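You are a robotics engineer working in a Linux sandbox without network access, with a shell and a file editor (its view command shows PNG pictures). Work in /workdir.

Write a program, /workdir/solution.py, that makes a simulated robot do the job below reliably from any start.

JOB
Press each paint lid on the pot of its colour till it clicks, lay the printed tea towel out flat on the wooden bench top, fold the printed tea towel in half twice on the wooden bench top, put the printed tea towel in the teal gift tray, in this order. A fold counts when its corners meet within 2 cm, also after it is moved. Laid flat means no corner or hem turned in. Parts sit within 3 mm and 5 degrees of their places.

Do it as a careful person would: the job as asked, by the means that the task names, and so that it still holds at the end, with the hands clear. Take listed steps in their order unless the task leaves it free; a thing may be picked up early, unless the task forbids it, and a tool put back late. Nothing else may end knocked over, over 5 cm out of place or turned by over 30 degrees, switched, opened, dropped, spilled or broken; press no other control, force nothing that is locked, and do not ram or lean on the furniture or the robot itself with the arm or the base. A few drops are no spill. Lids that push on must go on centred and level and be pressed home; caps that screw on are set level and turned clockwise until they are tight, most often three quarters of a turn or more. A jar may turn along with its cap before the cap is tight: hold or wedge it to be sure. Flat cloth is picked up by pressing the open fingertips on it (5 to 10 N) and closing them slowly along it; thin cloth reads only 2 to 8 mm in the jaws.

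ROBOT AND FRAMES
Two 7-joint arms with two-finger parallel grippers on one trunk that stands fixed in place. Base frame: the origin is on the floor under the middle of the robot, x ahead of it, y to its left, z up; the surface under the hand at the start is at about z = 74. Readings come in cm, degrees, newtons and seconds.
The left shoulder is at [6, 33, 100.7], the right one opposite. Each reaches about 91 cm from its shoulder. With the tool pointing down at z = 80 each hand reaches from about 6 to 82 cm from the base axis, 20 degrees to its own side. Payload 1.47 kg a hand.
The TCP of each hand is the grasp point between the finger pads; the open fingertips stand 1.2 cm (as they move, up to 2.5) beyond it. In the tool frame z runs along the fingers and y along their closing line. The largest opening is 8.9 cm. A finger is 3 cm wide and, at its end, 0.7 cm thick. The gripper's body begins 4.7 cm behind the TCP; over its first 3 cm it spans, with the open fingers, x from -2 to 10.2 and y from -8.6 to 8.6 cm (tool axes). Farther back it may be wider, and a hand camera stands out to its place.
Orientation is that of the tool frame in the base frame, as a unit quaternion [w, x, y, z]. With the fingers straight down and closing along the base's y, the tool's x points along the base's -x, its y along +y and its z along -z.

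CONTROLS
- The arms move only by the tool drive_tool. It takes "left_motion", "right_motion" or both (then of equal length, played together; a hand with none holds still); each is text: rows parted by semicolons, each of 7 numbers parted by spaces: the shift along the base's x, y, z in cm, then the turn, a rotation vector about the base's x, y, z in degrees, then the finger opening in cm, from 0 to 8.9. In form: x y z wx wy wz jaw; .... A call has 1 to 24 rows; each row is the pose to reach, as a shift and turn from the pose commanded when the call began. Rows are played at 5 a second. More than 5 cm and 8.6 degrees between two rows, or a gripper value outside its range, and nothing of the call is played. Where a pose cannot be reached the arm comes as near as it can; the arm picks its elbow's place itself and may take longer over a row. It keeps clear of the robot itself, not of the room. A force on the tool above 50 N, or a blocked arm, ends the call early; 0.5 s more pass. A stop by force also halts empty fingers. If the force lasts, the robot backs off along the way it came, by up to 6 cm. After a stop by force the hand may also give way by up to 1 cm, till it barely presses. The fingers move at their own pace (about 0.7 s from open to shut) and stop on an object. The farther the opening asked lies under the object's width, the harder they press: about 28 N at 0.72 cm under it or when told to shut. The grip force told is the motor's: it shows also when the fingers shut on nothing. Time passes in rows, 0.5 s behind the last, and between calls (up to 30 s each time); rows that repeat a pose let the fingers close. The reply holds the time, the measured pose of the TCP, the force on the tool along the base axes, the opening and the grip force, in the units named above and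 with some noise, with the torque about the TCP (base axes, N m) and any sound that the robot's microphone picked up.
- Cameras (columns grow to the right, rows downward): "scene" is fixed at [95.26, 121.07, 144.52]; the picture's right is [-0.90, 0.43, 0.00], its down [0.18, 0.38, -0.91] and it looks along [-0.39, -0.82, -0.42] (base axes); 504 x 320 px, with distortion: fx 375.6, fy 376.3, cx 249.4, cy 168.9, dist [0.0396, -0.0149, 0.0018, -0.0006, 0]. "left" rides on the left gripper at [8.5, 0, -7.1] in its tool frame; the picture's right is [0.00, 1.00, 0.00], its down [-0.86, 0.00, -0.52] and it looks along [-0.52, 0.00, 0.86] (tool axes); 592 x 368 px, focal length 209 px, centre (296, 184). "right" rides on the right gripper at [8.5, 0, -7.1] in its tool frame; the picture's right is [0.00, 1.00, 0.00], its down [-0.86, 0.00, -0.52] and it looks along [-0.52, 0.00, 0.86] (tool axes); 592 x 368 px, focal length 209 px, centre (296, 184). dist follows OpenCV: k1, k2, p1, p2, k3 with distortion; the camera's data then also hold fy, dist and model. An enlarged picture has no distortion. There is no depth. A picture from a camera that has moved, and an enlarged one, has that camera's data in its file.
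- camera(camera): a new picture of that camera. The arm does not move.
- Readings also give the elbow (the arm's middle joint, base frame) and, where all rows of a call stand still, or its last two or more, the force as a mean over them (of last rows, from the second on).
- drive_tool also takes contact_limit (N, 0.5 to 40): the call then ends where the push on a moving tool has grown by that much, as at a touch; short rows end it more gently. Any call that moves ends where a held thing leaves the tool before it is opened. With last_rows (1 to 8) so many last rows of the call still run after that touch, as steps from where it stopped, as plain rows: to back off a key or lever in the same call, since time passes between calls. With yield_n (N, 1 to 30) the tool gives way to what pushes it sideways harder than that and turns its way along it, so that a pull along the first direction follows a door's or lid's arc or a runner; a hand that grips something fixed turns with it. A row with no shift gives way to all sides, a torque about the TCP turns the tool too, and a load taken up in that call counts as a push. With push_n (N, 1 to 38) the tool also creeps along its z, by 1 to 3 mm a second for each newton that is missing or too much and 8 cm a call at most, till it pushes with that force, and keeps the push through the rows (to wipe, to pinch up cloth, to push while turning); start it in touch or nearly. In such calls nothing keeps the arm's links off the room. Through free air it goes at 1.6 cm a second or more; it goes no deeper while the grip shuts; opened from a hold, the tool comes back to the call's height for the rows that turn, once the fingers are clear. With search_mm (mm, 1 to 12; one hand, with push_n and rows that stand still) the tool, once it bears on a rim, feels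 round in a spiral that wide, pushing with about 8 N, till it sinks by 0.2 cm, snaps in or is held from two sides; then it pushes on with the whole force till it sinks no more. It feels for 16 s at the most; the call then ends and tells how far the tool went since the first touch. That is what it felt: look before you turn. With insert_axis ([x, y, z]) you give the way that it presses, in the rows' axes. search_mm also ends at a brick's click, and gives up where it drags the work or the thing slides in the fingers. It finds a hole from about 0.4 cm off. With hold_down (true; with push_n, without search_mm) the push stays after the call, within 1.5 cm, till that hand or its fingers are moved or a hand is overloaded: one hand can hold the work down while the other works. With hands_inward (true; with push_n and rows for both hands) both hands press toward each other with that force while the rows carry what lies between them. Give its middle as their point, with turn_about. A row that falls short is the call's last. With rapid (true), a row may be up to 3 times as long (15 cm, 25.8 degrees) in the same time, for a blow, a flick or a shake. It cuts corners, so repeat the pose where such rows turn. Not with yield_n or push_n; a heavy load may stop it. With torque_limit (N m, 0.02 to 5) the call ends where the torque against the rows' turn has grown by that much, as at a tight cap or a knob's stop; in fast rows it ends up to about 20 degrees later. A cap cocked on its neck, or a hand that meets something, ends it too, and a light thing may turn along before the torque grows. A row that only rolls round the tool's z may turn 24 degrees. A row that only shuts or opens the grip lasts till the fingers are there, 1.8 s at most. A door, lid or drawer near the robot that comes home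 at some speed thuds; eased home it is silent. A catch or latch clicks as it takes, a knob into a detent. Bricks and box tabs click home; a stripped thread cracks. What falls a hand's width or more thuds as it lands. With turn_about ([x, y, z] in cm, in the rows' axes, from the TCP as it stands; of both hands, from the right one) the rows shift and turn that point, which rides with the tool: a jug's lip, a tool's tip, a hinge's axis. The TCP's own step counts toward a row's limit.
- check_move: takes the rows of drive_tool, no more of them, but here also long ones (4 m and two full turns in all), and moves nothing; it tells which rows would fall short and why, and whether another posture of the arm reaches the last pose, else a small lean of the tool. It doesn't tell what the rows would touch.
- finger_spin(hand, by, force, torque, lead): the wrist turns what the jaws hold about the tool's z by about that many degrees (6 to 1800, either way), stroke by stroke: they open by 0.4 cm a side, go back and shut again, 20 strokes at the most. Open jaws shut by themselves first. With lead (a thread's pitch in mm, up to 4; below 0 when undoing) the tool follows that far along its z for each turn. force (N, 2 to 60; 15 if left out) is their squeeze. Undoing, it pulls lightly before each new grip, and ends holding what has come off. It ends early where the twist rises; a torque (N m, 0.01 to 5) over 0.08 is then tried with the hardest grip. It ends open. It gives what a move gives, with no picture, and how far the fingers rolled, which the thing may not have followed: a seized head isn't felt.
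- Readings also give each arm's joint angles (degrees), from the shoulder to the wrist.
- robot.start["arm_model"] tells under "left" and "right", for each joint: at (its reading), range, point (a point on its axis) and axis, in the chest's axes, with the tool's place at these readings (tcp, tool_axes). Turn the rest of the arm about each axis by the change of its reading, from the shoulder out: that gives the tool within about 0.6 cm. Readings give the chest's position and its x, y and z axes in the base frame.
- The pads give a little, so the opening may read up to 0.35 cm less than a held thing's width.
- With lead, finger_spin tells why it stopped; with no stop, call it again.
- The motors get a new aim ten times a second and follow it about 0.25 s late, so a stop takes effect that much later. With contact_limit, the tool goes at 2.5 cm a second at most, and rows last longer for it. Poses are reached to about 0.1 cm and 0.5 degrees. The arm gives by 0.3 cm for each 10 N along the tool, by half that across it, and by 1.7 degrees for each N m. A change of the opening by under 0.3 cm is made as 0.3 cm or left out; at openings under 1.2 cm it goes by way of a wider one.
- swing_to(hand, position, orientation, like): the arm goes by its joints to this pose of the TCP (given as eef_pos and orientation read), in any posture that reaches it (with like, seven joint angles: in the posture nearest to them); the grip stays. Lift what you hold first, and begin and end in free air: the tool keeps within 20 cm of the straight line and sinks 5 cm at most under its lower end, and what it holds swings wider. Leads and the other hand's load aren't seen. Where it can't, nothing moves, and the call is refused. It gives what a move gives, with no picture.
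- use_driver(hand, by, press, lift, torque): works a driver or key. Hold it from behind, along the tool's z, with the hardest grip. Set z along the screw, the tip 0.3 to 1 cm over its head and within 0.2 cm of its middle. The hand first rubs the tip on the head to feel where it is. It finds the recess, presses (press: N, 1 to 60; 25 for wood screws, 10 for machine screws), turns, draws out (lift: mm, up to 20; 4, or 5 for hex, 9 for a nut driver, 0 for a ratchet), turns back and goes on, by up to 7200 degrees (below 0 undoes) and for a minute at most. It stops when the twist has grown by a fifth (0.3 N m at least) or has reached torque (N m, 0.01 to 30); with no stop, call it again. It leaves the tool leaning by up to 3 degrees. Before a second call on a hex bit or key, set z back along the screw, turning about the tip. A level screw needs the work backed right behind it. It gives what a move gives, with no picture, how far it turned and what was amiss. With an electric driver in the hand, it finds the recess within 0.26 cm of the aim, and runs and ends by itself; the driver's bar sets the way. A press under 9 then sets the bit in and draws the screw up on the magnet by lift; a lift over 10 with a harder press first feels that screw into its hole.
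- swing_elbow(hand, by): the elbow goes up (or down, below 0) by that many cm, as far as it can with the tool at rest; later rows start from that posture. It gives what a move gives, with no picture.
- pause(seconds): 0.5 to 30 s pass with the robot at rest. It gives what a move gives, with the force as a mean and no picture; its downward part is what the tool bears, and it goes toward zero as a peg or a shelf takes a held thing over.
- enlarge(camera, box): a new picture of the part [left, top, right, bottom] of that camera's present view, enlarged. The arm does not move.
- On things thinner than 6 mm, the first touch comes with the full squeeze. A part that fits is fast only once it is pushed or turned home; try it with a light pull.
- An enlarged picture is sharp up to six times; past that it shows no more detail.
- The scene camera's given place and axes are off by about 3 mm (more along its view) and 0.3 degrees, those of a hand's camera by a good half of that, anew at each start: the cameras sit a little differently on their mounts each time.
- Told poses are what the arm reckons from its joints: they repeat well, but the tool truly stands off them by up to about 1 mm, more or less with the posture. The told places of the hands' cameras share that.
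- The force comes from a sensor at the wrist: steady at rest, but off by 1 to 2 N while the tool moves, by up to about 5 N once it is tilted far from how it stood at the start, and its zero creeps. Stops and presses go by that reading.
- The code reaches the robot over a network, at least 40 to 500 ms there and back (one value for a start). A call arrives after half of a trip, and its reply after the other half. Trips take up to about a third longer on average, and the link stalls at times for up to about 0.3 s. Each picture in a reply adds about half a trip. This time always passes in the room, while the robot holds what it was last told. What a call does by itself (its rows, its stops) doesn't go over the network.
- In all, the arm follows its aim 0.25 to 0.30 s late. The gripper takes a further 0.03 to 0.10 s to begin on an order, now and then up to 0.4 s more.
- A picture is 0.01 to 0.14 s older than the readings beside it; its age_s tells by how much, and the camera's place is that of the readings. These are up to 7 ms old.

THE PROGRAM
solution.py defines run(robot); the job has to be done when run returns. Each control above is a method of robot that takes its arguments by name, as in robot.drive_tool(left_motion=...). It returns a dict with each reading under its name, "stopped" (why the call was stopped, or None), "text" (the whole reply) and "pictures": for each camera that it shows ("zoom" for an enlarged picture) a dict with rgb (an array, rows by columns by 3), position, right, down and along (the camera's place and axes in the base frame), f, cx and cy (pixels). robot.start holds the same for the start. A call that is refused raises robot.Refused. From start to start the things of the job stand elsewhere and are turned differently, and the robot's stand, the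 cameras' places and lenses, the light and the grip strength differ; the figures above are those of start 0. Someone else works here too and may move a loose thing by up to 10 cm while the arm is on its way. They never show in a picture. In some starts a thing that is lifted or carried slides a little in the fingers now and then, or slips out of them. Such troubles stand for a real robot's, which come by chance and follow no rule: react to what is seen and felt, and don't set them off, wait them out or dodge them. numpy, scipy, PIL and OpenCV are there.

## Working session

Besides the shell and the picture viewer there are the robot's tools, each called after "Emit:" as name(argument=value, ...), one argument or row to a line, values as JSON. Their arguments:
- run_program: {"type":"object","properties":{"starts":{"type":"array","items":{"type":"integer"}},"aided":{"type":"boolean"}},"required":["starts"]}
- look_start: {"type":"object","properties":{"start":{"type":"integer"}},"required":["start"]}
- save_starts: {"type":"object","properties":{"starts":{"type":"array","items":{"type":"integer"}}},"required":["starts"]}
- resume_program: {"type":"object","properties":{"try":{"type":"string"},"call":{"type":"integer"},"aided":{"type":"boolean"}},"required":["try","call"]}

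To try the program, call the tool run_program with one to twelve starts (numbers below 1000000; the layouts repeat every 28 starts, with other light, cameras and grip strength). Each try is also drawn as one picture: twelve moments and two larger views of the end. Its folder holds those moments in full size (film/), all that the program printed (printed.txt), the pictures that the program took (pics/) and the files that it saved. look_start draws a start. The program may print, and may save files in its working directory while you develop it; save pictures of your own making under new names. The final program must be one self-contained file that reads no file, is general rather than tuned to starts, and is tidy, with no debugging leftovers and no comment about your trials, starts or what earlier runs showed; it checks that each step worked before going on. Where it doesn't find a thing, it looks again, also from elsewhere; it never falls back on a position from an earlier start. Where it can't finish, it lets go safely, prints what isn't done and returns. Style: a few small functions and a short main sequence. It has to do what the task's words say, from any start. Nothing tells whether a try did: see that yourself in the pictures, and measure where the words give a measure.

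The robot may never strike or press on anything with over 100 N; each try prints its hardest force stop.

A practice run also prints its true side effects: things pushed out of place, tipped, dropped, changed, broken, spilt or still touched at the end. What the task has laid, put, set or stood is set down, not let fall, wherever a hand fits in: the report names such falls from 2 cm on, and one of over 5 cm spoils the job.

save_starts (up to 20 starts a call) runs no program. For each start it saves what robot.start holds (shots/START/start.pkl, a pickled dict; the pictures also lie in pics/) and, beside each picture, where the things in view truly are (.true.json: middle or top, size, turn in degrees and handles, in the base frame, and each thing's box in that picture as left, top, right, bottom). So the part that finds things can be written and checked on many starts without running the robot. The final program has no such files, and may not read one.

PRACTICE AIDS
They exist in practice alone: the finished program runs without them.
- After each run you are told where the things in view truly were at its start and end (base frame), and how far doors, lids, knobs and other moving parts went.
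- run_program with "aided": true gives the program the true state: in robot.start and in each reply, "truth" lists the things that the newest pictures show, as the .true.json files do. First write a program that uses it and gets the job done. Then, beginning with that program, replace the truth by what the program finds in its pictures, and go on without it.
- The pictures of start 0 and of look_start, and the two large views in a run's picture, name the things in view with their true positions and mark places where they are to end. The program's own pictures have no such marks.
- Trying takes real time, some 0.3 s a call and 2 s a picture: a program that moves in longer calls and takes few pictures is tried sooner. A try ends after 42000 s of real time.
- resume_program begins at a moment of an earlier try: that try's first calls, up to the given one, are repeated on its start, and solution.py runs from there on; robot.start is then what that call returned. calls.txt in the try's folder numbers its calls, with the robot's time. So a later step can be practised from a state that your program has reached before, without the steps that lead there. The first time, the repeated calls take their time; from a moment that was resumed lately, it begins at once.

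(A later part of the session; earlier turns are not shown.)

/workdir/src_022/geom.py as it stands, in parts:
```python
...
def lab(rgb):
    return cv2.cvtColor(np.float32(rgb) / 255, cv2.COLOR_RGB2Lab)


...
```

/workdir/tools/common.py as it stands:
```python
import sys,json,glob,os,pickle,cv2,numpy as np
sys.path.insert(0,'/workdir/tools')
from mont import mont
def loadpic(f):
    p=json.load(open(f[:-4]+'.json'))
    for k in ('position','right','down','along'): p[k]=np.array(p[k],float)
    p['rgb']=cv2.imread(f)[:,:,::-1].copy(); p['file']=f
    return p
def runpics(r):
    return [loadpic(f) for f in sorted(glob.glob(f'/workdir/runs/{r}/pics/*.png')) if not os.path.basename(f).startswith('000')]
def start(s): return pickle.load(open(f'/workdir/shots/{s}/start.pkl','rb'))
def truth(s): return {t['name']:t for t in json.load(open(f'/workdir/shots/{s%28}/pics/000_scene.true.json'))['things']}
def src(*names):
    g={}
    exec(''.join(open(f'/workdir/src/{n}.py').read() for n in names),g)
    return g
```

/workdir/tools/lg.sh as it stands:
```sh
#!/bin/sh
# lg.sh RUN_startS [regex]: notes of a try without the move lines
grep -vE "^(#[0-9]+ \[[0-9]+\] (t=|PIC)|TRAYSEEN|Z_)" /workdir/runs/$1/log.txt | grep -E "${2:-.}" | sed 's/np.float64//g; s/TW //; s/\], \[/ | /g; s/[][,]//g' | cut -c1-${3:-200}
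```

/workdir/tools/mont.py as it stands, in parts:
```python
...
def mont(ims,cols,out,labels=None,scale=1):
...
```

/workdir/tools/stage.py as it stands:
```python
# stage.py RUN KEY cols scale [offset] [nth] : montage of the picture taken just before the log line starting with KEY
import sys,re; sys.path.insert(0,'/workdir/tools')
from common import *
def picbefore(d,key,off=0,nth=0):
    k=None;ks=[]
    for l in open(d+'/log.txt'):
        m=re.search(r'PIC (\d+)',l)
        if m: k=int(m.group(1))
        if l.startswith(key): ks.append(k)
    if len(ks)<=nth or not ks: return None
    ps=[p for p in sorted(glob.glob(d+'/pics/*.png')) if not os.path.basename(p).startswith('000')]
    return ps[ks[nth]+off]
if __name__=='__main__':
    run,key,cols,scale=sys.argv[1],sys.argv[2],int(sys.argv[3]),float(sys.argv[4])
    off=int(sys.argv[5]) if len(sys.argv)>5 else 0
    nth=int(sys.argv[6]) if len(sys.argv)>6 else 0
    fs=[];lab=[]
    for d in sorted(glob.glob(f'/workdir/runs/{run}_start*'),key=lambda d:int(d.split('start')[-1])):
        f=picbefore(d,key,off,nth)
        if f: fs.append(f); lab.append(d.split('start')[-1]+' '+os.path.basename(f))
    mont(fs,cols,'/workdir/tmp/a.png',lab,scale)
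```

Emit:
run_program(
  starts=[85,88,91,97,104,108,109,111,86,102,99,107],
  aided=true,
)

```text
start 85: the program ran to its end; ended at 248 s after 144 calls; force stops 0; side effects: none; picture: runs/022_start85/film.png
truly, at the start (base frame, cm): red paint lid middle [42.4, -52.3, 75.5], turned -168.0 degrees; yellow paint lid middle [56.9, -65.4, 74.6], turned -110.0 degrees; green paint lid middle [33.5, -46.1, 74.6], turned -35.0 degrees; blue paint lid middle [44.1, -61.1, 74.6], turned 162.0 degrees; orange paint lid middle [50.0, -47.0, 75.5], turned 10.0 degrees; black paint lid middle [43.1, -36.4, 74.6], turned -105.0 degrees; printed tea towel middle [77.2, 37.0, 76.0], its own corners [[81.7, 43.6, 74.1], [74.3, 42.7, 74.1], [78.6, 38.8, 74.8], [80.2, 42.9, 75.3]], 21% lying open; wooden bench top top [72.3, -12.8, 74.0], turned 90.0 degrees; towel tray top [44.8, 27.6, 74.4], turned -88.0 degrees; teal gift tray middle [44.8, 27.6, 75.7], turned -88.0 degrees; lid board middle [46.3, -49.8, 74.4], turned -90.0 degrees
truly, at the end (base frame, cm): red paint lid middle [42.4, -52.3, 75.5], turned -168.0 degrees; yellow paint lid middle [56.9, -65.4, 74.6], turned -110.0 degrees; green paint lid middle [33.5, -46.1, 74.6], turned -35.0 degrees; blue paint lid middle [44.1, -61.1, 74.6], turned 162.0 degrees; orange paint lid middle [50.0, -47.0, 75.5], turned 10.0 degrees; black paint lid middle [43.1, -36.4, 74.6], turned -105.0 degrees; printed tea towel middle [44.2, 27.6, 74.8], its own corners [[35.2, 14.7, 74.5], [38.0, 15.3, 75.9], [36.9, 16.6, 75.8], [34.9, 16.3, 75.5]], 27% lying open; wooden bench top top [72.3, -12.8, 74.0], turned 90.0 degrees; towel tray top [44.8, 27.6, 74.4], turned -88.0 degrees; teal gift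 tray middle [44.8, 27.6, 75.7], turned -88.0 degrees

start 88: the program ran to its end; ended at 336 s after 183 calls; force stops 0; side effects: none; picture: runs/022_start88/film.png
truly, at the start (base frame, cm): red paint lid middle [57.3, -68.1, 74.6], turned 81.0 degrees; yellow paint lid middle [45.7, -68.9, 74.6], turned -160.0 degrees; green paint lid middle [34.9, -58.0, 75.5], turned 90.0 degrees; blue paint lid middle [51.5, -39.7, 74.6], turned -115.0 degrees; orange paint lid middle [50.6, -51.9, 75.5], turned 167.0 degrees; black paint lid middle [41.9, -59.1, 75.5], turned -93.0 degrees; printed tea towel middle [67.7, 31.5, 76.0], its own corners [[72.5, 37.9, 74.1], [65.1, 37.4, 74.1], [69.1, 33.1, 74.7], [71.0, 37.3, 75.3]], 21% lying open; wooden bench top top [67.3, -17.8, 74.0], turned 90.0 degrees; towel tray top [40.8, 24.3, 74.4], turned -94.0 degrees; teal gift tray middle [40.8, 24.3, 75.7], turned -94.0 degrees; lid board middle [41.3, -54.8, 74.4], turned -90.0 degrees
truly, at the end (base frame, cm): red paint lid middle [57.3, -68.1, 74.6], turned 81.0 degrees; yellow paint lid middle [45.7, -68.9, 74.6], turned -160.0 degrees; green paint lid middle [34.9, -58.0, 75.5], turned 90.0 degrees; blue paint lid middle [51.5, -39.7, 74.6], turned -115.0 degrees; orange paint lid middle [50.6, -51.9, 75.5], turned 167.0 degrees; black paint lid middle [41.9, -59.1, 75.5], turned -93.0 degrees; printed tea towel middle [40.1, 24.2, 74.9], its own corners [[30.0, 13.3, 75.0], [33.3, 14.0, 74.8], [32.6, 12.2, 76.2], [29.8, 14.1, 74.6]], 27% lying open; wooden bench top top [67.3, -17.8, 74.0], turned 90.0 degrees; towel tray top [40.8, 24.3, 74.4], turned -94.0 degrees; teal gift tray middle [40.8, 24.3, 75.7], turned -94.0 degrees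; lid board middle [41.3, -54.8, 74.4], turned -90.0 degrees; paint set middle [60.3, -53.8, 76.1], turned -90.0 degrees

start 91: the program ran to its end; ended at 309 s after 168 calls; force stops 0; side effects: none; picture: runs/022_start91/film.png
truly, at the start (base frame, cm): red paint lid middle [56.6, -78.6, 74.6], turned 113.0 degrees; yellow paint lid middle [36.4, -53.1, 74.6], turned 44.0 degrees; green paint lid middle [43.4, -80.9, 74.6], turned 101.0 degrees; blue paint lid middle [45.4, -61.9, 75.5], turned 69.0 degrees; orange paint lid middle [35.4, -60.8, 75.5], turned 28.0 degrees; black paint lid middle [30.9, -71.1, 75.1], turned 18.0 degrees; printed tea towel middle [69.6, 17.8, 76.0], its own corners [[73.3, 24.9, 74.1], [66.0, 23.2, 74.1], [70.7, 19.8, 74.8], [71.8, 24.1, 75.3]], 21% lying open; wooden bench top top [67.3, -27.8, 74.0], turned 90.0 degrees; towel tray top [42.1, 11.2, 74.4], turned -91.0 degrees; lid board middle [41.3, -64.8, 74.4], turned -90.0 degrees; teal gift tray middle [42.1, 11.2, 75.7], turned -91.0 degrees
truly, at the end (base frame, cm): red paint lid middle [56.6, -78.6, 74.6], turned 113.0 degrees; yellow paint lid middle [36.4, -53.1, 74.6], turned 44.0 degrees; green paint lid middle [43.4, -80.9, 74.6], turned 101.0 degrees; blue paint lid middle [45.4, -61.9, 75.5], turned 69.0 degrees; orange paint lid middle [35.4, -60.8, 75.5], turned 28.0 degrees; black paint lid middle [30.9, -71.1, 75.1], turned 18.0 degrees; printed tea towel middle [41.6, 11.2, 74.9], its own corners [[31.7, -0.4, 74.9], [33.3, -0.1, 75.0], [33.9, -0.6, 76.3], [31.7, 0.6, 74.7]], 26% lying open; wooden bench top top [67.3, -27.8, 74.0], turned 90.0 degrees; towel tray top [42.1, 11.2, 74.4], turned -91.0 degrees; teal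 gift tray middle [42.1, 11.2, 75.7], turned -91.0 degrees; lid board middle [41.3, -64.8, 74.4], turned -90.0 degrees; paint set middle [60.3, -63.8, 76.1], turned -90.0 degrees

start 97: the program ran to its end; ended at 392 s after 176 calls; force stops 0; side effects: tea towel is still touched; picture: runs/022_start97/film.png
truly, at the start (base frame, cm): red paint lid middle [44.7, -54.8, 74.6], turned -45.0 degrees; yellow paint lid middle [22.2, -28.8, 74.6], turned -169.0 degrees; green paint lid middle [29.9, -46.0, 75.5], turned -41.0 degrees; blue paint lid middle [31.4, -27.4, 74.6], turned 94.0 degrees; orange paint lid middle [29.6, -53.0, 74.6], turned 85.0 degrees; black paint lid middle [32.6, -37.2, 75.5], turned -173.0 degrees; printed tea towel middle [63.6, 40.9, 76.0], its own corners [[66.8, 48.2, 74.1], [59.8, 46.1, 74.1], [64.6, 43.0, 74.8], [65.5, 47.3, 75.3]], 21% lying open; wooden bench top top [62.3, -2.8, 74.0], turned 90.0 degrees; towel tray top [36.1, 39.4, 74.4], turned -94.0 degrees; lid board middle [36.3, -39.8, 74.4], turned -90.0 degrees; paint set middle [55.3, -38.8, 76.1], turned -90.0 degrees; teal gift tray middle [36.1, 39.4, 75.7], turned -94.0 degrees
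truly, at the end (base frame, cm): red paint lid middle [44.7, -54.8, 74.6], turned -45.0 degrees; yellow paint lid middle [22.2, -28.8, 74.6], turned -169.0 degrees; green paint lid middle [29.9, -46.0, 75.5], turned -41.0 degrees; blue paint lid middle [31.4, -27.4, 74.6], turned 94.0 degrees; orange paint lid middle [29.6, -53.0, 74.6], turned 85.0 degrees; black paint lid middle [32.6, -37.2, 75.5], turned -173.0 degrees; printed tea towel middle [53.6, 3.1, 74.3], its own corners [[29.6, 22.0, 74.3], [29.2, -12.1, 76.0], [72.9, -16.5, 74.8], [73.2, 15.5, 77.0]], 90% lying open; wooden bench top top [62.3, -2.8, 74.0], turned 90.0 degrees; towel tray top [36.1, 39.4, 74.4], turned -94.0 degrees; paint set middle [55.3, -38.8, 76.1], turned -90.0 degrees; lid board middle [36.3, -39.8, 74.4], turned -90.0 degrees; teal gift tray middle [36.1, 39.4, 75.7], turned -94.0 degrees

start 104: the program ran to its end; ended at 254 s after 148 calls; force stops 0; side effects: none; picture: runs/022_start104/film.png
truly, at the start (base frame, cm): red paint lid middle [38.6, -46.7, 75.5], turned 157.0 degrees; yellow paint lid middle [27.2, -64.2, 74.6], turned 158.0 degrees; green paint lid middle [45.4, -44.8, 75.3], turned 11.0 degrees; blue paint lid middle [43.3, -54.0, 75.5], turned 9.0 degrees; orange paint lid middle [26.3, -47.2, 75.3], turned -168.0 degrees; black paint lid middle [23.5, -57.1, 74.6], turned -3.0 degrees; printed tea towel middle [62.5, 30.0, 76.0], its own corners [[67.8, 36.0, 74.1], [60.4, 36.1, 74.1], [64.1, 31.7, 74.8], [66.2, 35.6, 75.3]], 21% lying open; wooden bench top top [62.3, -12.8, 74.0], turned 90.0 degrees; towel tray top [34.6, 30.4, 74.4], turned -91.0 degrees; teal gift tray middle [34.6, 30.4, 75.7], turned -91.0 degrees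; lid board middle [36.3, -49.8, 74.4], turned -90.0 degrees; paint set middle [55.3, -48.8, 76.1], turned -90.0 degrees
truly, at the end (base frame, cm): red paint lid middle [38.6, -46.7, 75.5], turned 157.0 degrees; yellow paint lid middle [27.2, -64.2, 74.6], turned 158.0 degrees; green paint lid middle [45.4, -44.8, 75.3], turned 11.0 degrees; blue paint lid middle [43.3, -54.0, 75.5], turned 9.0 degrees; orange paint lid middle [26.3, -47.2, 75.3], turned -168.0 degrees; black paint lid middle [23.5, -57.1, 74.6], turned -3.0 degrees; printed tea towel middle [34.7, 30.2, 74.9], its own corners [[27.7, 17.1, 75.0], [29.2, 18.1, 74.8], [27.5, 18.2, 74.9], [25.4, 20.6, 75.0]], 26% lying open; wooden bench top top [62.3, -12.8, 74.0], turned 90.0 degrees; towel tray top [34.6, 30.4, 74.4], turned -91.0 degrees; teal gift tray middle [34.6, 30.4, 75.7], turned -91.0 degrees

start 108: the program ran to its end; ended at 416 s after 191 calls; force stops 0; side effects: tea towel is still touched; picture: runs/022_start108/film.png
truly, at the start (base frame, cm): red paint lid middle [43.4, -45.1, 75.5], turned -151.0 degrees; yellow paint lid middle [27.1, -66.1, 74.6], turned 152.0 degrees; green paint lid middle [30.4, -48.8, 75.5], turned 130.0 degrees; blue paint lid middle [49.6, -63.5, 74.6], turned -60.0 degrees; orange paint lid middle [27.2, -42.2, 75.1], turned -1.0 degrees; black paint lid middle [36.3, -62.8, 74.6], turned -109.0 degrees; printed tea towel middle [63.2, 34.3, 76.0], its own corners [[67.9, 40.7, 74.1], [60.5, 40.2, 74.1], [64.6, 36.1, 74.8], [66.4, 40.2, 75.3]], 21% lying open; wooden bench top top [62.3, -12.8, 74.0], turned 90.0 degrees; towel tray top [35.1, 28.4, 74.4], turned -92.0 degrees; teal gift tray middle [35.1, 28.4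, 75.7], turned -92.0 degrees; lid board middle [37.6, -48.7, 74.4], turned -86.0 degrees; paint set middle [55.3, -48.8, 76.1], turned -90.0 degrees
truly, at the end (base frame, cm): red paint lid middle [43.4, -45.1, 75.5], turned -151.0 degrees; yellow paint lid middle [27.1, -66.1, 74.6], turned 152.0 degrees; green paint lid middle [30.4, -48.8, 75.5], turned 130.0 degrees; blue paint lid middle [49.6, -63.5, 74.6], turned -60.0 degrees; orange paint lid middle [27.2, -42.2, 75.1], turned -1.0 degrees; black paint lid middle [36.3, -62.8, 74.6], turned -109.0 degrees; printed tea towel middle [55.3, -15.9, 77.4], its own corners [[53.6, -38.0, 74.6], [60.7, -32.4, 92.3], [42.2, -17.0, 74.4], [41.7, 6.3, 75.9]], 39% lying open; wooden bench top top [62.3, -12.8, 74.0], turned 90.0 degrees; teal gift tray middle [35.1, 28.4, 75.7], turned -92.0 degrees; paint set middle [55.3, -48.8, 76.1], turned -90.0 degrees; lid board middle [37.6, -48.7, 74.4], turned -86.0 degrees

start 109: the program ran to its end; ended at 381 s after 194 calls; force stops 0; side effects: none; picture: runs/022_start109/film.png
truly, at the start (base frame, cm): red paint lid middle [54.8, -43.3, 75.5], turned -3.0 degrees; yellow paint lid middle [40.5, -25.8, 74.6], turned -162.0 degrees; green paint lid middle [47.1, -43.0, 75.5], turned 147.0 degrees; blue paint lid middle [49.2, -54.5, 74.6], turned -170.0 degrees; orange paint lid middle [41.4, -56.8, 74.6], turned 84.0 degrees; black paint lid middle [40.8, -46.7, 75.3], turned 82.0 degrees; printed tea towel middle [76.2, 46.7, 76.0], its own corners [[81.1, 53.1, 74.1], [73.6, 52.7, 74.1], [77.7, 48.5, 74.8], [79.5, 52.5, 75.3]], 21% lying open; wooden bench top top [72.3, -2.8, 74.0], turned 90.0 degrees; towel tray top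 [44.9, 37.5, 74.4], turned -88.0 degrees; lid board middle [46.3, -39.8, 74.4], turned -90.0 degrees; teal gift tray middle [44.9, 37.5, 75.7], turned -88.0 degrees; paint set middle [65.3, -38.8, 76.1], turned -90.0 degrees
truly, at the end (base frame, cm): red paint lid middle [54.8, -43.3, 75.5], turned -3.0 degrees; yellow paint lid middle [40.5, -25.8, 74.6], turned -162.0 degrees; green paint lid middle [47.1, -43.0, 75.5], turned 147.0 degrees; blue paint lid middle [49.2, -54.5, 74.6], turned -170.0 degrees; orange paint lid middle [41.4, -56.8, 74.6], turned 84.0 degrees; black paint lid middle [40.8, -46.7, 75.3], turned 82.0 degrees; printed tea towel middle [43.5, 40.3, 75.7], its own corners [[38.9, 24.7, 75.2], [36.3, 33.2, 75.2], [31.1, 45.4, 74.1], [31.7, 43.5, 75.4]], 28% lying open; wooden bench top top [72.3, -2.8, 74.0], turned 90.0 degrees; towel tray top [46.0, 36.6, 74.4], turned -91.0 degrees; teal gift tray middle [46.0, 36.6, 75.7], turned -91.0 degrees; lid board middle [46.3, -39.8, 74.4], turned -90.0 degrees; paint set middle [65.3, -38.8, 76.1], turned -90.0 degrees

start 111: the program ran to its end; ended at 230 s after 137 calls; force stops 0; side effects: none; picture: runs/022_start111/film.png
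truly, at the start (base frame, cm): red paint lid middle [34.8, -36.2, 74.6], turned -83.0 degrees; yellow paint lid middle [43.3, -57.4, 75.2], turned -153.0 degrees; green paint lid middle [36.7, -56.8, 75.1], turned 102.0 degrees; blue paint lid middle [52.8, -54.6, 75.5], turned 87.0 degrees; orange paint lid middle [52.1, -45.6, 75.5], turned 80.0 degrees; black paint lid middle [66.6, -63.4, 74.6], turned 56.0 degrees; printed tea towel middle [75.0, 35.4, 76.0], its own corners [[80.6, 41.1, 74.1], [73.2, 41.6, 74.1], [76.7, 36.9, 74.8], [79.0, 40.8, 75.2]], 21% lying open; wooden bench top top [72.3, -12.8, 74.0], turned 90.0 degrees; towel tray top [45.1, 26.6, 74.4], turned -93.0 degrees; teal gift tray middle [45.1, 26.6, 75.7], turned -93.0 degrees; lid board middle [46.3, -49.8, 74.4], turned -90.0 degrees
truly, at the end (base frame, cm): red paint lid middle [34.8, -36.2, 74.6], turned -83.0 degrees; yellow paint lid middle [43.3, -57.4, 75.2], turned -153.0 degrees; green paint lid middle [36.7, -56.8, 75.1], turned 102.0 degrees; blue paint lid middle [52.8, -54.6, 75.5], turned 87.0 degrees; orange paint lid middle [52.1, -45.6, 75.5], turned 80.0 degrees; black paint lid middle [66.6, -63.4, 74.6], turned 56.0 degrees; printed tea towel middle [44.1, 26.9, 74.8], its own corners [[33.9, 16.3, 74.7], [36.6, 14.1, 74.5], [34.8, 15.5, 74.8], [34.6, 17.3, 74.7]], 27% lying open; wooden bench top top [72.3, -12.8, 74.0], turned 90.0 degrees; towel tray top [45.1, 26.6, 74.4], turned -93.0 degrees; teal gift tray middle [45.1, 26.6, 75.7], turned -93.0 degrees; lid board middle [46.3, -49.8, 74.4], turned -90.0 degrees; paint set middle [65.3, -48.8, 76.1], turned -90.0 degrees

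start 86: the program ran to its end; ended at 373 s after 187 calls; force stops 0; side effects: none; picture: runs/022_start86/film.png
truly, at the start (base frame, cm): red paint lid middle [26.0, -60.3, 75.2], turned 143.0 degrees; yellow paint lid middle [38.0, -43.4, 74.6], turned -95.0 degrees; green paint lid middle [26.8, -41.7, 74.6], turned 40.0 degrees; blue paint lid middle [32.7, -57.0, 75.5], turned 116.0 degrees; orange paint lid middle [43.4, -58.9, 75.5], turned -80.0 degrees; black paint lid middle [30.3, -72.3, 74.6], turned 141.0 degrees; printed tea towel middle [63.6, 24.0, 76.0], its own corners [[70.3, 28.4, 74.1], [63.1, 30.4, 74.1], [65.6, 25.1, 74.8], [68.6, 28.4, 75.2]], 21% lying open; wooden bench top top [62.3, -22.8, 74.0], turned 90.0 degrees; towel tray top [36.3, 16.3, 74.4], turned -92.0 degrees; teal gift tray middle [36.3, 16.3, 75.7], turned -92.0 degrees; lid board middle [36.3, -59.8, 74.4], turned -90.0 degrees
truly, at the end (base frame, cm): yellow paint lid middle [52.6, -58.8, 78.0], turned -95.0 degrees; green paint lid middle [52.6, -64.2, 78.0], turned 40.0 degrees; blue paint lid middle [32.7, -57.0, 75.5], turned 116.0 degrees; orange paint lid middle [43.4, -58.9, 75.5], turned -80.0 degrees; black paint lid middle [30.3, -72.3, 74.6], turned 141.0 degrees; printed tea towel middle [51.8, -22.1, 74.3], its own corners [[74.0, -6.4, 74.1], [74.5, -39.6, 74.1], [24.9, -35.6, 74.1], [34.7, -1.8, 74.8]], 84% lying open; wooden bench top top [62.3, -22.8, 74.0], turned 90.0 degrees; towel tray top [36.3, 16.3, 74.4], turned -92.0 degrees; teal gift tray middle [36.3, 16.3, 75.7], turned -92.0 degrees; lid board middle [36.3, -59.8, 74.4], turned -90.0 degrees; paint set middle [55.3, -58.8, 76.1], turned -90.0 degrees

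start 102: the program ran to its end; ended at 475 s after 234 calls; force stops 0; side effects: tea towel is still touched; picture: runs/022_start102/film.png
truly, at the start (base frame, cm): red paint lid middle [53.4, -44.2, 74.6], turned -120.0 degrees; yellow paint lid middle [51.8, -64.5, 75.5], turned -77.0 degrees; green paint lid middle [36.7, -58.8, 75.1], turned 150.0 degrees; blue paint lid middle [39.2, -77.7, 74.6], turned -121.0 degrees; orange paint lid middle [45.3, -69.0, 75.5], turned -90.0 degrees; black paint lid middle [53.3, -81.5, 74.6], turned -90.0 degrees; printed tea towel middle [72.6, 19.2, 76.0], its own corners [[79.5, 23.2, 74.1], [72.5, 25.7, 74.1], [74.6, 20.3, 74.8], [77.9, 23.3, 75.2]], 21% lying open; wooden bench top top [72.3, -27.8, 74.0], turned 90.0 degrees; towel tray top [46.3, 12.8, 74.4], turned -94.0 degrees; teal gift tray middle [46.3, 12.8, 75.7], turned -94.0 degrees; lid board middle [46.3, -64.8, 74.4], turned -90.0 degrees; paint set middle [65.3, -63.8, 76.1], turned -90.0 degrees
truly, at the end (base frame, cm): red paint lid middle [62.4, -58.2, 78.0], turned -121.0 degrees; yellow paint lid middle [51.8, -64.5, 75.5], turned -77.0 degrees; green paint lid middle [36.7, -58.8, 75.1], turned 150.0 degrees; blue paint lid middle [39.2, -77.7, 74.6], turned -121.0 degrees; orange paint lid middle [45.3, -69.0, 75.5], turned -90.0 degrees; black paint lid middle [53.3, -81.5, 74.6], turned -90.0 degrees; printed tea towel middle [64.2, -20.6, 77.8], its own corners [[71.6, -47.1, 74.1], [46.8, -25.7, 74.1], [70.8, -3.7, 90.0], [60.4, -5.7, 74.1]], 35% lying open; wooden bench top top [72.3, -27.8, 74.0], turned 90.0 degrees; towel tray top [46.3, 12.8, 74.4], turned -94.0 degrees; teal gift tray middle [46.3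, 12.8, 75.7], turned -94.0 degrees

start 99: the program ran to its end; ended at 468 s after 212 calls; force stops 0; side effects: tea towel is still touched; picture: runs/022_start99/film.png
truly, at the start (base frame, cm): red paint lid middle [41.8, -10.6, 74.6], turned 68.0 degrees; yellow paint lid middle [41.8, -30.1, 75.5], turned 25.0 degrees; green paint lid middle [31.5, -47.5, 74.6], turned 105.0 degrees; blue paint lid middle [47.7, -38.9, 75.5], turned -3.0 degrees; orange paint lid middle [42.7, -49.3, 74.6], turned 27.0 degrees; black paint lid middle [29.0, -29.9, 74.6], turned 145.0 degrees; printed tea towel middle [70.8, 49.2, 76.0], its own corners [[76.7, 54.6, 74.1], [69.4, 55.4, 74.1], [72.6, 50.6, 74.8], [75.1, 54.3, 75.3]], 21% lying open; wooden bench top top [67.3, 2.2, 74.0], turned 90.0 degrees; towel tray top [41.2, 42.2, 74.4], turned -91.0 degrees; teal gift tray middle [41.2, 42.2, 75.7], turned -91.0 degrees; lid board middle [40.6, -34.1, 74.4], turned -94.0 degrees; paint set middle [60.3, -33.8, 76.1], turned -90.0 degrees
truly, at the end (base frame, cm): red paint lid middle [57.3, -28.2, 78.0], turned 68.0 degrees; yellow paint lid middle [41.8, -30.1, 75.5], turned 25.0 degrees; green paint lid middle [31.5, -47.5, 74.6], turned 105.0 degrees; blue paint lid middle [47.7, -38.9, 75.5], turned -3.0 degrees; orange paint lid middle [42.7, -49.3, 74.6], turned 27.0 degrees; black paint lid middle [29.0, -29.9, 74.6], turned 145.0 degrees; printed tea towel middle [58.3, -10.0, 75.8], its own corners [[87.2, -14.5, 84.0], [60.7, -5.2, 74.4], [30.7, -5.9, 74.2], [46.1, 1.7, 75.0]], 34% lying open; wooden bench top top [67.3, 2.2, 74.0], turned 90.0 degrees; towel tray top [41.2, 42.2, 74.4], turned -91.0 degrees; paint set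 middle [60.0, -33.6, 76.1], turned -90.0 degrees

start 107: the program ran to its end; ended at 190 s after 98 calls; force stops 0; side effects: none; picture: runs/022_start107/film.png
truly, at the start (base frame, cm): red paint lid middle [34.1, -30.6, 74.6], turned -122.0 degrees; yellow paint lid middle [61.5, -52.7, 74.6], turned 114.0 degrees; green paint lid middle [35.0, -50.6, 74.6], turned 73.0 degrees; blue paint lid middle [46.6, -18.7, 74.6], turned -142.0 degrees; orange paint lid middle [56.1, -43.9, 75.4], turned -118.0 degrees; black paint lid middle [43.1, -27.7, 74.6], turned 113.0 degrees; printed tea towel middle [73.0, 44.3, 76.0], its own corners [[79.6, 48.8, 74.1], [72.4, 50.7, 74.1], [74.9, 45.4, 74.8], [77.9, 48.8, 75.3]], 21% lying open; wooden bench top top [72.3, -2.8, 74.0], turned 90.0 degrees; towel tray top [46.0, 36.8, 74.4], turned -87.0 degrees; teal gift tray middle [46.0, 36.8, 75.7], turned -87.0 degrees; lid board middle [46.3, -39.8, 74.4], turned -90.0 degrees; paint set middle [65.3, -38.8, 76.1], turned -90.0 degrees
truly, at the end (base frame, cm): red paint lid middle [34.1, -30.6, 74.6], turned -122.0 degrees; yellow paint lid middle [61.5, -52.7, 74.6], turned 114.0 degrees; green paint lid middle [35.0, -50.6, 74.6], turned 73.0 degrees; blue paint lid middle [68.0, -33.4, 78.0], turned -140.0 degrees; orange paint lid middle [56.1, -43.9, 75.4], turned -118.0 degrees; black paint lid middle [43.1, -27.7, 74.6], turned 113.0 degrees; printed tea towel middle [64.2, -1.0, 74.6], its own corners [[36.6, -13.1, 74.9], [50.1, 7.4, 76.3], [80.7, 14.8, 74.1], [84.0, -16.6, 75.6]], 67% lying open; wooden bench top top [72.3, -2.8, 74.0], turned 90.0 degrees; paint set middle [65.3, -38.8, 76.1], turned -90.0 degrees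; lid board middle [46.3, -39.8, 74.4], turned -90.0 degrees; teal gift tray middle [46.0, 36.8, 75.7], turned -87.0 degrees
```

```bash
cd /workdir; for s in 85 88 91 104 111 109; do echo == $s; tools/lg.sh 022_start$s "VIEW_flat . True|ENDS|TAILS|DOWN|LAID|BEHIND|HELD|SETBACK|END " 175 | sed -n '/VIEW_flat . True/,$p' | grep -v VIEW | sed 's/xy [0-9][0-9]\.[0-9] xyz [0-9.]*//; s/open [0-9.]*//'; done
```

```text
== 85
ENDS 1 3.0 33.58 3.82 35.46 -30.94 (35.4 -31.0 0.2) (33.8 4.2 0.1) (83.4 6.4 0.1) (83.7 -28.6 1.6)   top 1.6
HELD True 0.29 0.29 (38.4 -30.1 4.0) (36.6 4.1 2.7) (82.9 6.6 0.1) (83.5 -28.4 1.6)   top 4.0
TAILS 37.4 -11.33 37.5 6.48 37.2 -28.25 35.03 (52.5 -28.1 14.4) (52.4 6.1 13.1) (37.6 6.4 0.3) (37.2 -28.4 0.1)   top 14.4
DOWN 39.58 4.61 39.3 -27.37 (39.3 -28.1 1.9) (39.6 6.0 0.6) (37.6 6.5 0.3) (37.1 -28.6 0.1)   top 1.9
LAID 37.42 6.5 37.07 -28.52 (37.8 -28.2 1.9) (39.0 6.0 0.3) (37.7 6.4 0.2) (37.1 -28.5 0.1)   top 1.9
ENDS 2 3.2 61.23 7.44 37.55 6.62 (37.8 -28.2 1.9) (39.0 6.0 0.3) (37.7 6.4 0.2) (37.1 -28.5 0.1)   top 1.9
BEHIND (0.0) (0.0)
HELD True 0.19 0.29 (37.6 -28.0 1.8) (39.5 -0.5 8.1) (38.6 -0.6 8.5) (37.1 -28.3 0.1)   top 9.7
TAILS 37.4 -5.33 34.4 4.78 35.6 -19.28 23.83 (37.4 -19.3 0.1) (52.4 -14.8 13.2) (52.5 -15.7 13.7) (35.9 -17.6 1.2)   top 14.5
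DOWN 36.84 1.19 37.78 -17.4 (36.9 -18.9 0.1) (37.7 -17.6 1.0) (37.8 -18.4 1.5) (35.6 -17.4 0.6) xy 2.4 xyz 2.6  top 2.8
LAID 34.82 4.85 35.92 -19.29 (36.9 -19.1 0.1) (36.8 -17.1 0.8) (36.6 -18.2 1.5) (35.6 -17.6 0.5) xy 2.0 xyz 2.1  top 2.6
SPINEHELD 0.35 1.12 (36.1 -19.1 0.1) (36.3 -16.3 0.7) (36.0 -17.4 1.5) (34.7 -17.6 0.8) xy 2.8 xyz 2.9  top 5.4
DOWN (35.1 14.8 0.5) (37.4 15.6 1.8) (36.6 16.7 1.8) (34.8 16.4 1.5) xy 2.7 xyz 2.8  top 4.8
SETBACK a hand fell short 'carry'
SETBACK a hand fell short 'flatten' 'overview' 'carry'
SETBACK a hand fell short 'flatten' 'overview' 'carry'
SETBACK a hand fell short 'flatten' 'overview' 'carry'
== 88
ENDS 1 3.0 30.51 1.34 32.2 -33.07 (81.1 -30.9 0.8) (77.6 2.0 2.1) (30.7 1.3 0.9) (32.1 -33.3 0.1)   top 2.1
HELD True 0.3 0.3 (81.0 -31.0 0.8) (77.6 2.0 2.1) (33.5 0.7 3.6) (35.0 -33.0 2.6)   top 4.1
TAILS 32.2 -14.6 32.1 1.96 32.1 -32.36 34.53 (31.9 -32.3 0.1) (32.3 2.2 0.1) (47.2 1.8 14.0) (47.2 -31.8 13.1)   top 14.5
DOWN 34.2 -0.0 34.19 -31.48 (31.6 -32.3 0.1) (32.2 2.2 0.1) (34.1 0.6 2.1) (34.2 -33.0 1.1)   top 2.6
LAID 32.3 1.96 31.1 -32.76 (30.8 -32.2 0.1) (32.2 2.2 0.1) (32.1 1.0 1.8) (31.3 -32.9 0.4)   top 2.0
ENDS 2 3.2 55.0 2.92 31.87 2.32 (30.8 -32.2 0.1) (32.2 2.2 0.1) (32.1 1.0 1.8) (31.3 -32.9 0.4)   top 2.0
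BEHIND (0.0) (0.0)
HELD True 0.33 0.41 (30.8 -32.0 0.1) (33.2 -4.9 7.9) (31.9 -5.0 10.4) (31.1 -32.6 0.4)   top 10.8
TAILS 32.2 -8.59 31.3 2.68 32.3 -21.56 23.14 (32.8 -21.3 0.9) (47.1 -18.3 12.9) (47.3 -19.3 15.4) (32.9 -21.0 0.4)   top 15.6
DOWN 33.74 -1.9 34.51 -19.72 (32.4 -21.4 0.4) (34.5 -20.5 1.2) (34.7 -21.5 3.7) (32.5 -21.0 0.2) xy 2.3 xyz 4.2  top 4.0
LAID 30.87 2.49 32.5 -22.59 (32.4 -21.4 0.3) (33.2 -20.2 0.4) (33.0 -21.4 2.7) (32.5 -21.0 0.1) xy 1.4 xyz 2.7  top 3.6
SPINEHELD 0.41 0.89 (31.9 -22.0 0.3) (32.6 -20.7 0.4) (32.9 -22.0 2.4) (32.0 -21.6 0.1) xy 1.5 xyz 2.5  top 5.6
DOWN (30.0 13.3 1.0) (33.3 14.0 0.8) (32.6 12.2 2.1) (29.8 14.1 0.6) xy 3.5 xyz 3.7  top 4.7
END (30.0 13.3 1.0) (33.3 14.0 0.8) (32.6 12.2 2.2) (29.8 14.1 0.6) xy 3.5 xyz 3.7  top 3.1
== 91
ENDS 1 3.0 31.12 -6.18 33.56 -40.91 (82.8 -37.5 0.2) (79.3 -3.5 1.6) (31.1 -6.0 0.2) (33.6 -41.1 0.1)   top 1.6
HELD True 0.23 0.23 (82.7 -37.6 0.3) (79.2 -3.5 1.6) (34.0 -6.0 2.5) (36.5 -40.7 2.7)   top 4.2
TAILS 32.4 -27.83 34.0 -11.04 34.0 -45.62 34.98 (33.7 -45.4 0.4) (34.0 -10.9 0.1) (47.3 -10.5 13.0) (47.3 -45.2 13.0)   top 14.5
DOWN 36.01 -12.93 36.13 -44.86 (32.9 -45.4 0.5) (33.8 -11.0 0.1) (36.0 -11.6 0.5) (36.1 -46.3 0.5)   top 2.1
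LAID 33.8 -11.04 32.7 -45.52 (32.4 -45.4 0.4) (33.9 -10.9 0.1) (33.5 -11.7 0.1) (34.7 -46.0 0.4)   top 2.1
ENDS 2 3.2 57.0 -10.23 33.6 -11.03 (32.4 -45.4 0.4) (33.9 -10.9 0.1) (33.5 -11.7 0.1) (34.7 -46.0 0.4)   top 2.1
BEHIND (0.0) (1.0)
HELD False 0.23 0.91 (32.4 -45.4 0.4) (34.3 -10.8 0.1) (33.9 -17.9 10.4) (34.7 -45.9 0.4)   top 10.4
ENDS 2 3.6 56.94 -10.89 33.15 -10.93 (32.4 -45.4 0.4) (34.2 -10.7 0.1) (33.5 -11.0 0.7) (34.7 -45.9 0.4)   top 1.9
BEHIND (0.0) (0.0)
HELD True 0.34 0.34 (32.4 -45.2 0.4) (34.2 -18.4 8.0) (33.8 -18.5 10.8) (34.6 -45.6 0.5)   top 10.8
TAILS 32.4 -21.83 32.7 -8.5 32.6 -32.86 23.86 (33.2 -32.7 0.4) (47.3 -32.0 13.0) (47.3 -32.1 15.8) (33.3 -32.0 0.3)   top 15.8
DOWN 35.4 -12.59 35.37 -31.09 (33.0 -32.6 0.3) (35.3 -32.0 0.8) (35.3 -32.0 3.6) (33.3 -32.0 0.2) xy 2.4 xyz 4.1  top 3.6
LAID 32.91 -8.48 33.09 -33.46 (33.0 -32.6 0.3) (35.0 -31.9 0.5) (33.4 -32.3 2.6) (33.3 -32.0 0.2) xy 2.1 xyz 2.7  top 3.0
SPINEHELD 0.34 1.25 (32.5 -32.7 0.3) (34.5 -31.9 0.6) (33.0 -32.2 2.4) (32.8 -32.1 0.2) xy 2.2 xyz 2.4  top 5.6
DOWN (31.7 -0.4 0.9) (33.3 -0.1 1.0) (33.9 -0.6 2.3) (31.7 0.6 0.7) xy 2.5 xyz 3.0  top 4.9
END (31.7 -0.4 0.9) (33.3 -0.1 1.0) (33.9 -0.6 2.3) (31.7 0.6 0.7) xy 2.5 xyz 3.0  top 3.1
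== 104
ENDS 1 3.0 26.08 8.28 26.62 -27.01 (26.5 -26.6 0.4) (26.4 8.4 0.1) (74.9 8.7 1.4) (75.0 -25.5 1.6)   top 1.6
HELD True 0.2 0.24 (29.5 -25.7 3.3) (28.2 5.4 0.7) (74.3 9.2 1.4) (74.9 -25.6 1.6)   top 5.1
TAILS 30.0 -8.38 31.1 9.62 31.6 -25.34 35.4 (45.0 -24.9 13.7) (43.8 6.1 11.4) (31.4 9.3 0.4) (31.4 -25.5 0.1)   top 15.5
DOWN 33.27 7.91 33.68 -24.57 (33.7 -24.8 1.3) (33.7 6.6 0.1) (31.2 9.5 0.1) (31.3 -25.5 0.1)   top 3.1
LAID 30.97 9.71 31.25 -26.02 (31.4 -25.0 0.3) (33.2 6.7 0.2) (31.2 9.5 0.1) (31.3 -25.5 0.1)   top 1.8
ENDS 2 3.2 54.97 10.65 31.16 9.6 (31.4 -25.0 0.3) (33.2 6.7 0.2) (31.2 9.5 0.1) (31.3 -25.5 0.1)   top 1.8
HELD False 0.2 0.15 (31.5 -25.0 0.3) (32.7 7.1 1.3) (31.4 9.2 0.1) (31.4 -25.4 0.1)   top 4.2
ENDS 2 3.6 54.65 10.05 31.36 9.24 (31.5 -25.0 0.3) (33.0 6.8 0.3) (31.6 9.2 0.1) (31.4 -25.4 0.1)   top 1.7
BEHIND (0.0) (0.0)
HELD True 0.33 0.35 (31.5 -25.0 0.3) (33.2 1.2 6.8) (33.0 3.9 7.6) (31.4 -25.4 0.1)   top 10.4
TAILS 30.0 -2.37 30.4 9.59 31.0 -15.83 23.32 (33.1 -15.5 1.1) (45.8 -11.7 11.7) (42.5 -12.0 12.6) (30.6 -12.9 1.1)   top 15.3
DOWN 33.26 4.02 33.67 -13.89 (32.3 -16.1 0.3) (34.6 -13.9 0.4) (31.8 -14.7 0.4) (30.0 -13.0 0.2) xy 4.7 xyz 4.7  top 3.7
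LAID 30.02 9.55 31.37 -16.03 (32.2 -16.1 0.4) (34.5 -14.4 0.5) (31.7 -14.9 0.4) (29.9 -13.0 0.6) xy 4.8 xyz 4.8  top 3.4
SPINEHELD 0.44 0.73 (32.2 -16.3 0.6) (34.7 -14.7 0.6) (31.9 -15.3 0.6) (29.9 -13.3 0.8) xy 5.0 xyz 5.0  top 5.6
DOWN (27.7 17.1 1.0) (29.2 18.1 0.8) (27.5 18.2 0.9) (25.4 20.6 1.0) xy 4.5 xyz 4.6  top 4.8
END (27.7 17.1 1.0) (29.2 18.1 0.8) (27.5 18.2 0.9) (25.4 20.6 1.0) xy 4.5 xyz 4.6  top 2.8
== 111
ENDS 1 3.0 36.49 6.0 35.43 -28.73 (35.5 -28.6 0.3) (36.8 6.5 0.1) (85.1 5.4 0.4) (83.4 -28.8 1.6)   top 1.6
HELD True 0.24 0.24 (38.3 -28.8 2.6) (39.4 6.4 2.5) (85.1 5.4 0.3) (83.1 -29.1 1.6)   top 4.0
TAILS 36.8 -12.27 37.9 5.69 37.9 -28.93 34.92 (51.7 -29.6 13.1) (51.7 5.6 13.0) (38.0 5.6 0.3) (38.1 -29.0 0.1)   top 14.4
DOWN 40.03 3.86 39.96 -28.13 (39.9 -29.5 1.2) (40.0 5.7 1.2) (38.0 5.6 0.3) (38.1 -29.0 0.1)   top 2.5
LAID 37.9 5.59 37.7 -29.53 (38.9 -29.3 0.2) (38.3 5.7 0.6) (38.0 5.6 0.3) (37.8 -29.0 0.1)   top 1.9
ENDS 2 3.2 61.2 7.03 37.9 5.83 (38.9 -29.3 0.2) (38.3 5.7 0.6) (38.0 5.6 0.3) (37.8 -29.0 0.1)   top 1.9
BEHIND (0.0) (0.0)
HELD True 0.45 0.49 (38.7 -29.0 0.4) (37.4 -1.3 8.1) (38.2 -1.3 8.0) (37.9 -28.7 0.1)   top 9.4
TAILS 36.8 -6.27 36.4 5.03 36.3 -19.16 23.39 (37.6 -18.8 1.1) (51.8 -18.0 13.3) (51.8 -16.9 13.0) (36.7 -17.3 1.4)   top 14.6
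DOWN 38.63 0.69 38.63 -17.35 (37.1 -19.1 0.1) (38.6 -20.0 1.8) (38.6 -19.0 1.5) (36.3 -17.3 1.3) xy 3.5 xyz 3.6  top 3.0
LAID 35.16 4.84 36.49 -20.85 (37.1 -19.1 0.1) (37.1 -19.9 0.7) (36.8 -18.9 0.4) (36.1 -17.6 0.3) xy 2.5 xyz 2.5  top 2.4
SPINEHELD 0.38 0.53 (36.6 -19.2 0.1) (36.9 -19.8 0.3) (36.4 -19.0 0.5) (35.7 -17.8 0.4) xy 2.3 xyz 2.3  top 5.6
DOWN (33.9 16.3 0.7) (36.6 14.1 0.5) (34.8 15.5 0.8) (34.6 17.3 0.7) xy 3.8 xyz 3.8  top 4.8
END (33.9 16.3 0.7) (36.6 14.1 0.5) (34.8 15.5 0.8) (34.6 17.3 0.7) xy 3.8 xyz 3.8  top 2.5
== 109
ENDS 1 3.0 36.45 18.8 35.17 -16.15 (36.2 18.8 0.2) (35.0 -16.2 0.1) (83.6 -17.8 1.5) (84.7 15.4 1.0)   top 1.5
HELD True 0.23 0.23 (39.3 18.4 2.6) (38.0 -16.3 2.6) (83.1 -17.9 1.5) (84.5 15.4 1.1)   top 4.4
TAILS 37.2 -1.39 38.3 15.38 38.2 -19.27 35.15 (52.1 15.9 13.0) (52.2 -18.9 12.9) (38.4 -19.1 0.1) (38.9 14.2 0.4)   top 14.7
DOWN 40.36 13.63 40.31 -18.59 (40.2 14.8 0.5) (40.2 -20.1 0.5) (37.7 -19.2 0.1) (38.4 14.4 0.1)   top 2.4
LAID 38.41 15.39 37.7 -19.26 (38.5 14.8 1.2) (39.7 -19.5 0.4) (37.5 -19.2 0.1) (38.3 15.1 0.1)   top 2.1
ENDS 2 3.2 61.3 15.11 37.7 15.61 (38.5 14.8 1.2) (39.7 -19.5 0.4) (37.5 -19.2 0.1) (38.3 15.1 0.1)   top 2.1
BEHIND (0.0) (0.0)
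HELD True 1.04 0.33 (37.4 8.5 9.3) (39.8 -19.3 0.3) (37.6 -19.0 0.1) (39.3 8.5 7.6)   top 10.5
TAILS 37.2 4.59 34.81 16.7 35.7 -8.02 23.62 (52.1 -6.3 14.4) (37.5 -6.4 0.1) (36.3 -7.4 0.8) (51.9 -4.6 12.5)   top 15.6
DOWN 37.31 12.15 37.93 -6.08 (38.0 -7.8 2.1) (37.6 -6.4 0.1) (36.5 -7.5 0.5) (37.6 -6.0 0.4) xy 1.9 xyz 2.5  top 3.4
LAID 33.18 16.36 35.8 -8.68 (36.7 -8.0 1.9) (37.6 -6.5 0.1) (36.5 -7.7 0.6) (37.3 -6.3 0.4) xy 1.8 xyz 2.5  top 2.3
SPINEHELD 0.44 1.04 (35.5 -7.6 1.6) (34.9 -6.0 0.1) (33.7 -7.0 0.4) (35.5 -7.0 0.3) xy 1.9 xyz 2.3  top 5.4
DOWN (38.5 25.2 1.2) (35.5 33.6 1.2) (29.9 45.4 -0.3) (30.4 43.6 1.3)   top 4.7
END (38.9 24.7 1.2) (36.3 33.2 1.2) (31.1 45.4 0.1) (31.7 43.5 1.4)   top 4.6
```

```bash
cd /workdir; cat > tools/zm.py <<'E'
# zm.py RUN starts KEY:off:nth,... scale : rows = starts
import sys; sys.path.insert(0,'/workdir/tools')
from stage import *
run,starts,keys,scale=sys.argv[1:5]
ims=[];lab=[]
for s in starts.split(','):
    for k in keys.split(','):
        a=k.split(':'); f=picbefore(f'/workdir/runs/{run}_start{s}',a[0],*map(int,a[1:]))
        im=cv2.imread(f) if f else np.zeros((368,592,3),np.uint8)
        im=cv2.resize(im,(592,368))
        if len(sys.argv)>5:
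            l,t,r,b=map(int,sys.argv[5].split(',')); im=im[t:b,l:r]
        ims.append(im); lab.append(s+' '+k)
mont(ims,len(keys.split(',')),'/workdir/tmp/a.png',lab,float(scale))
E
python tools/zm.py 022 85,88,91,111,109 Z_down:-1:0,Z_down:0:0,Z_laid:-1:0,Z_laid:0:0 0.7
```

```text
(no output)
```

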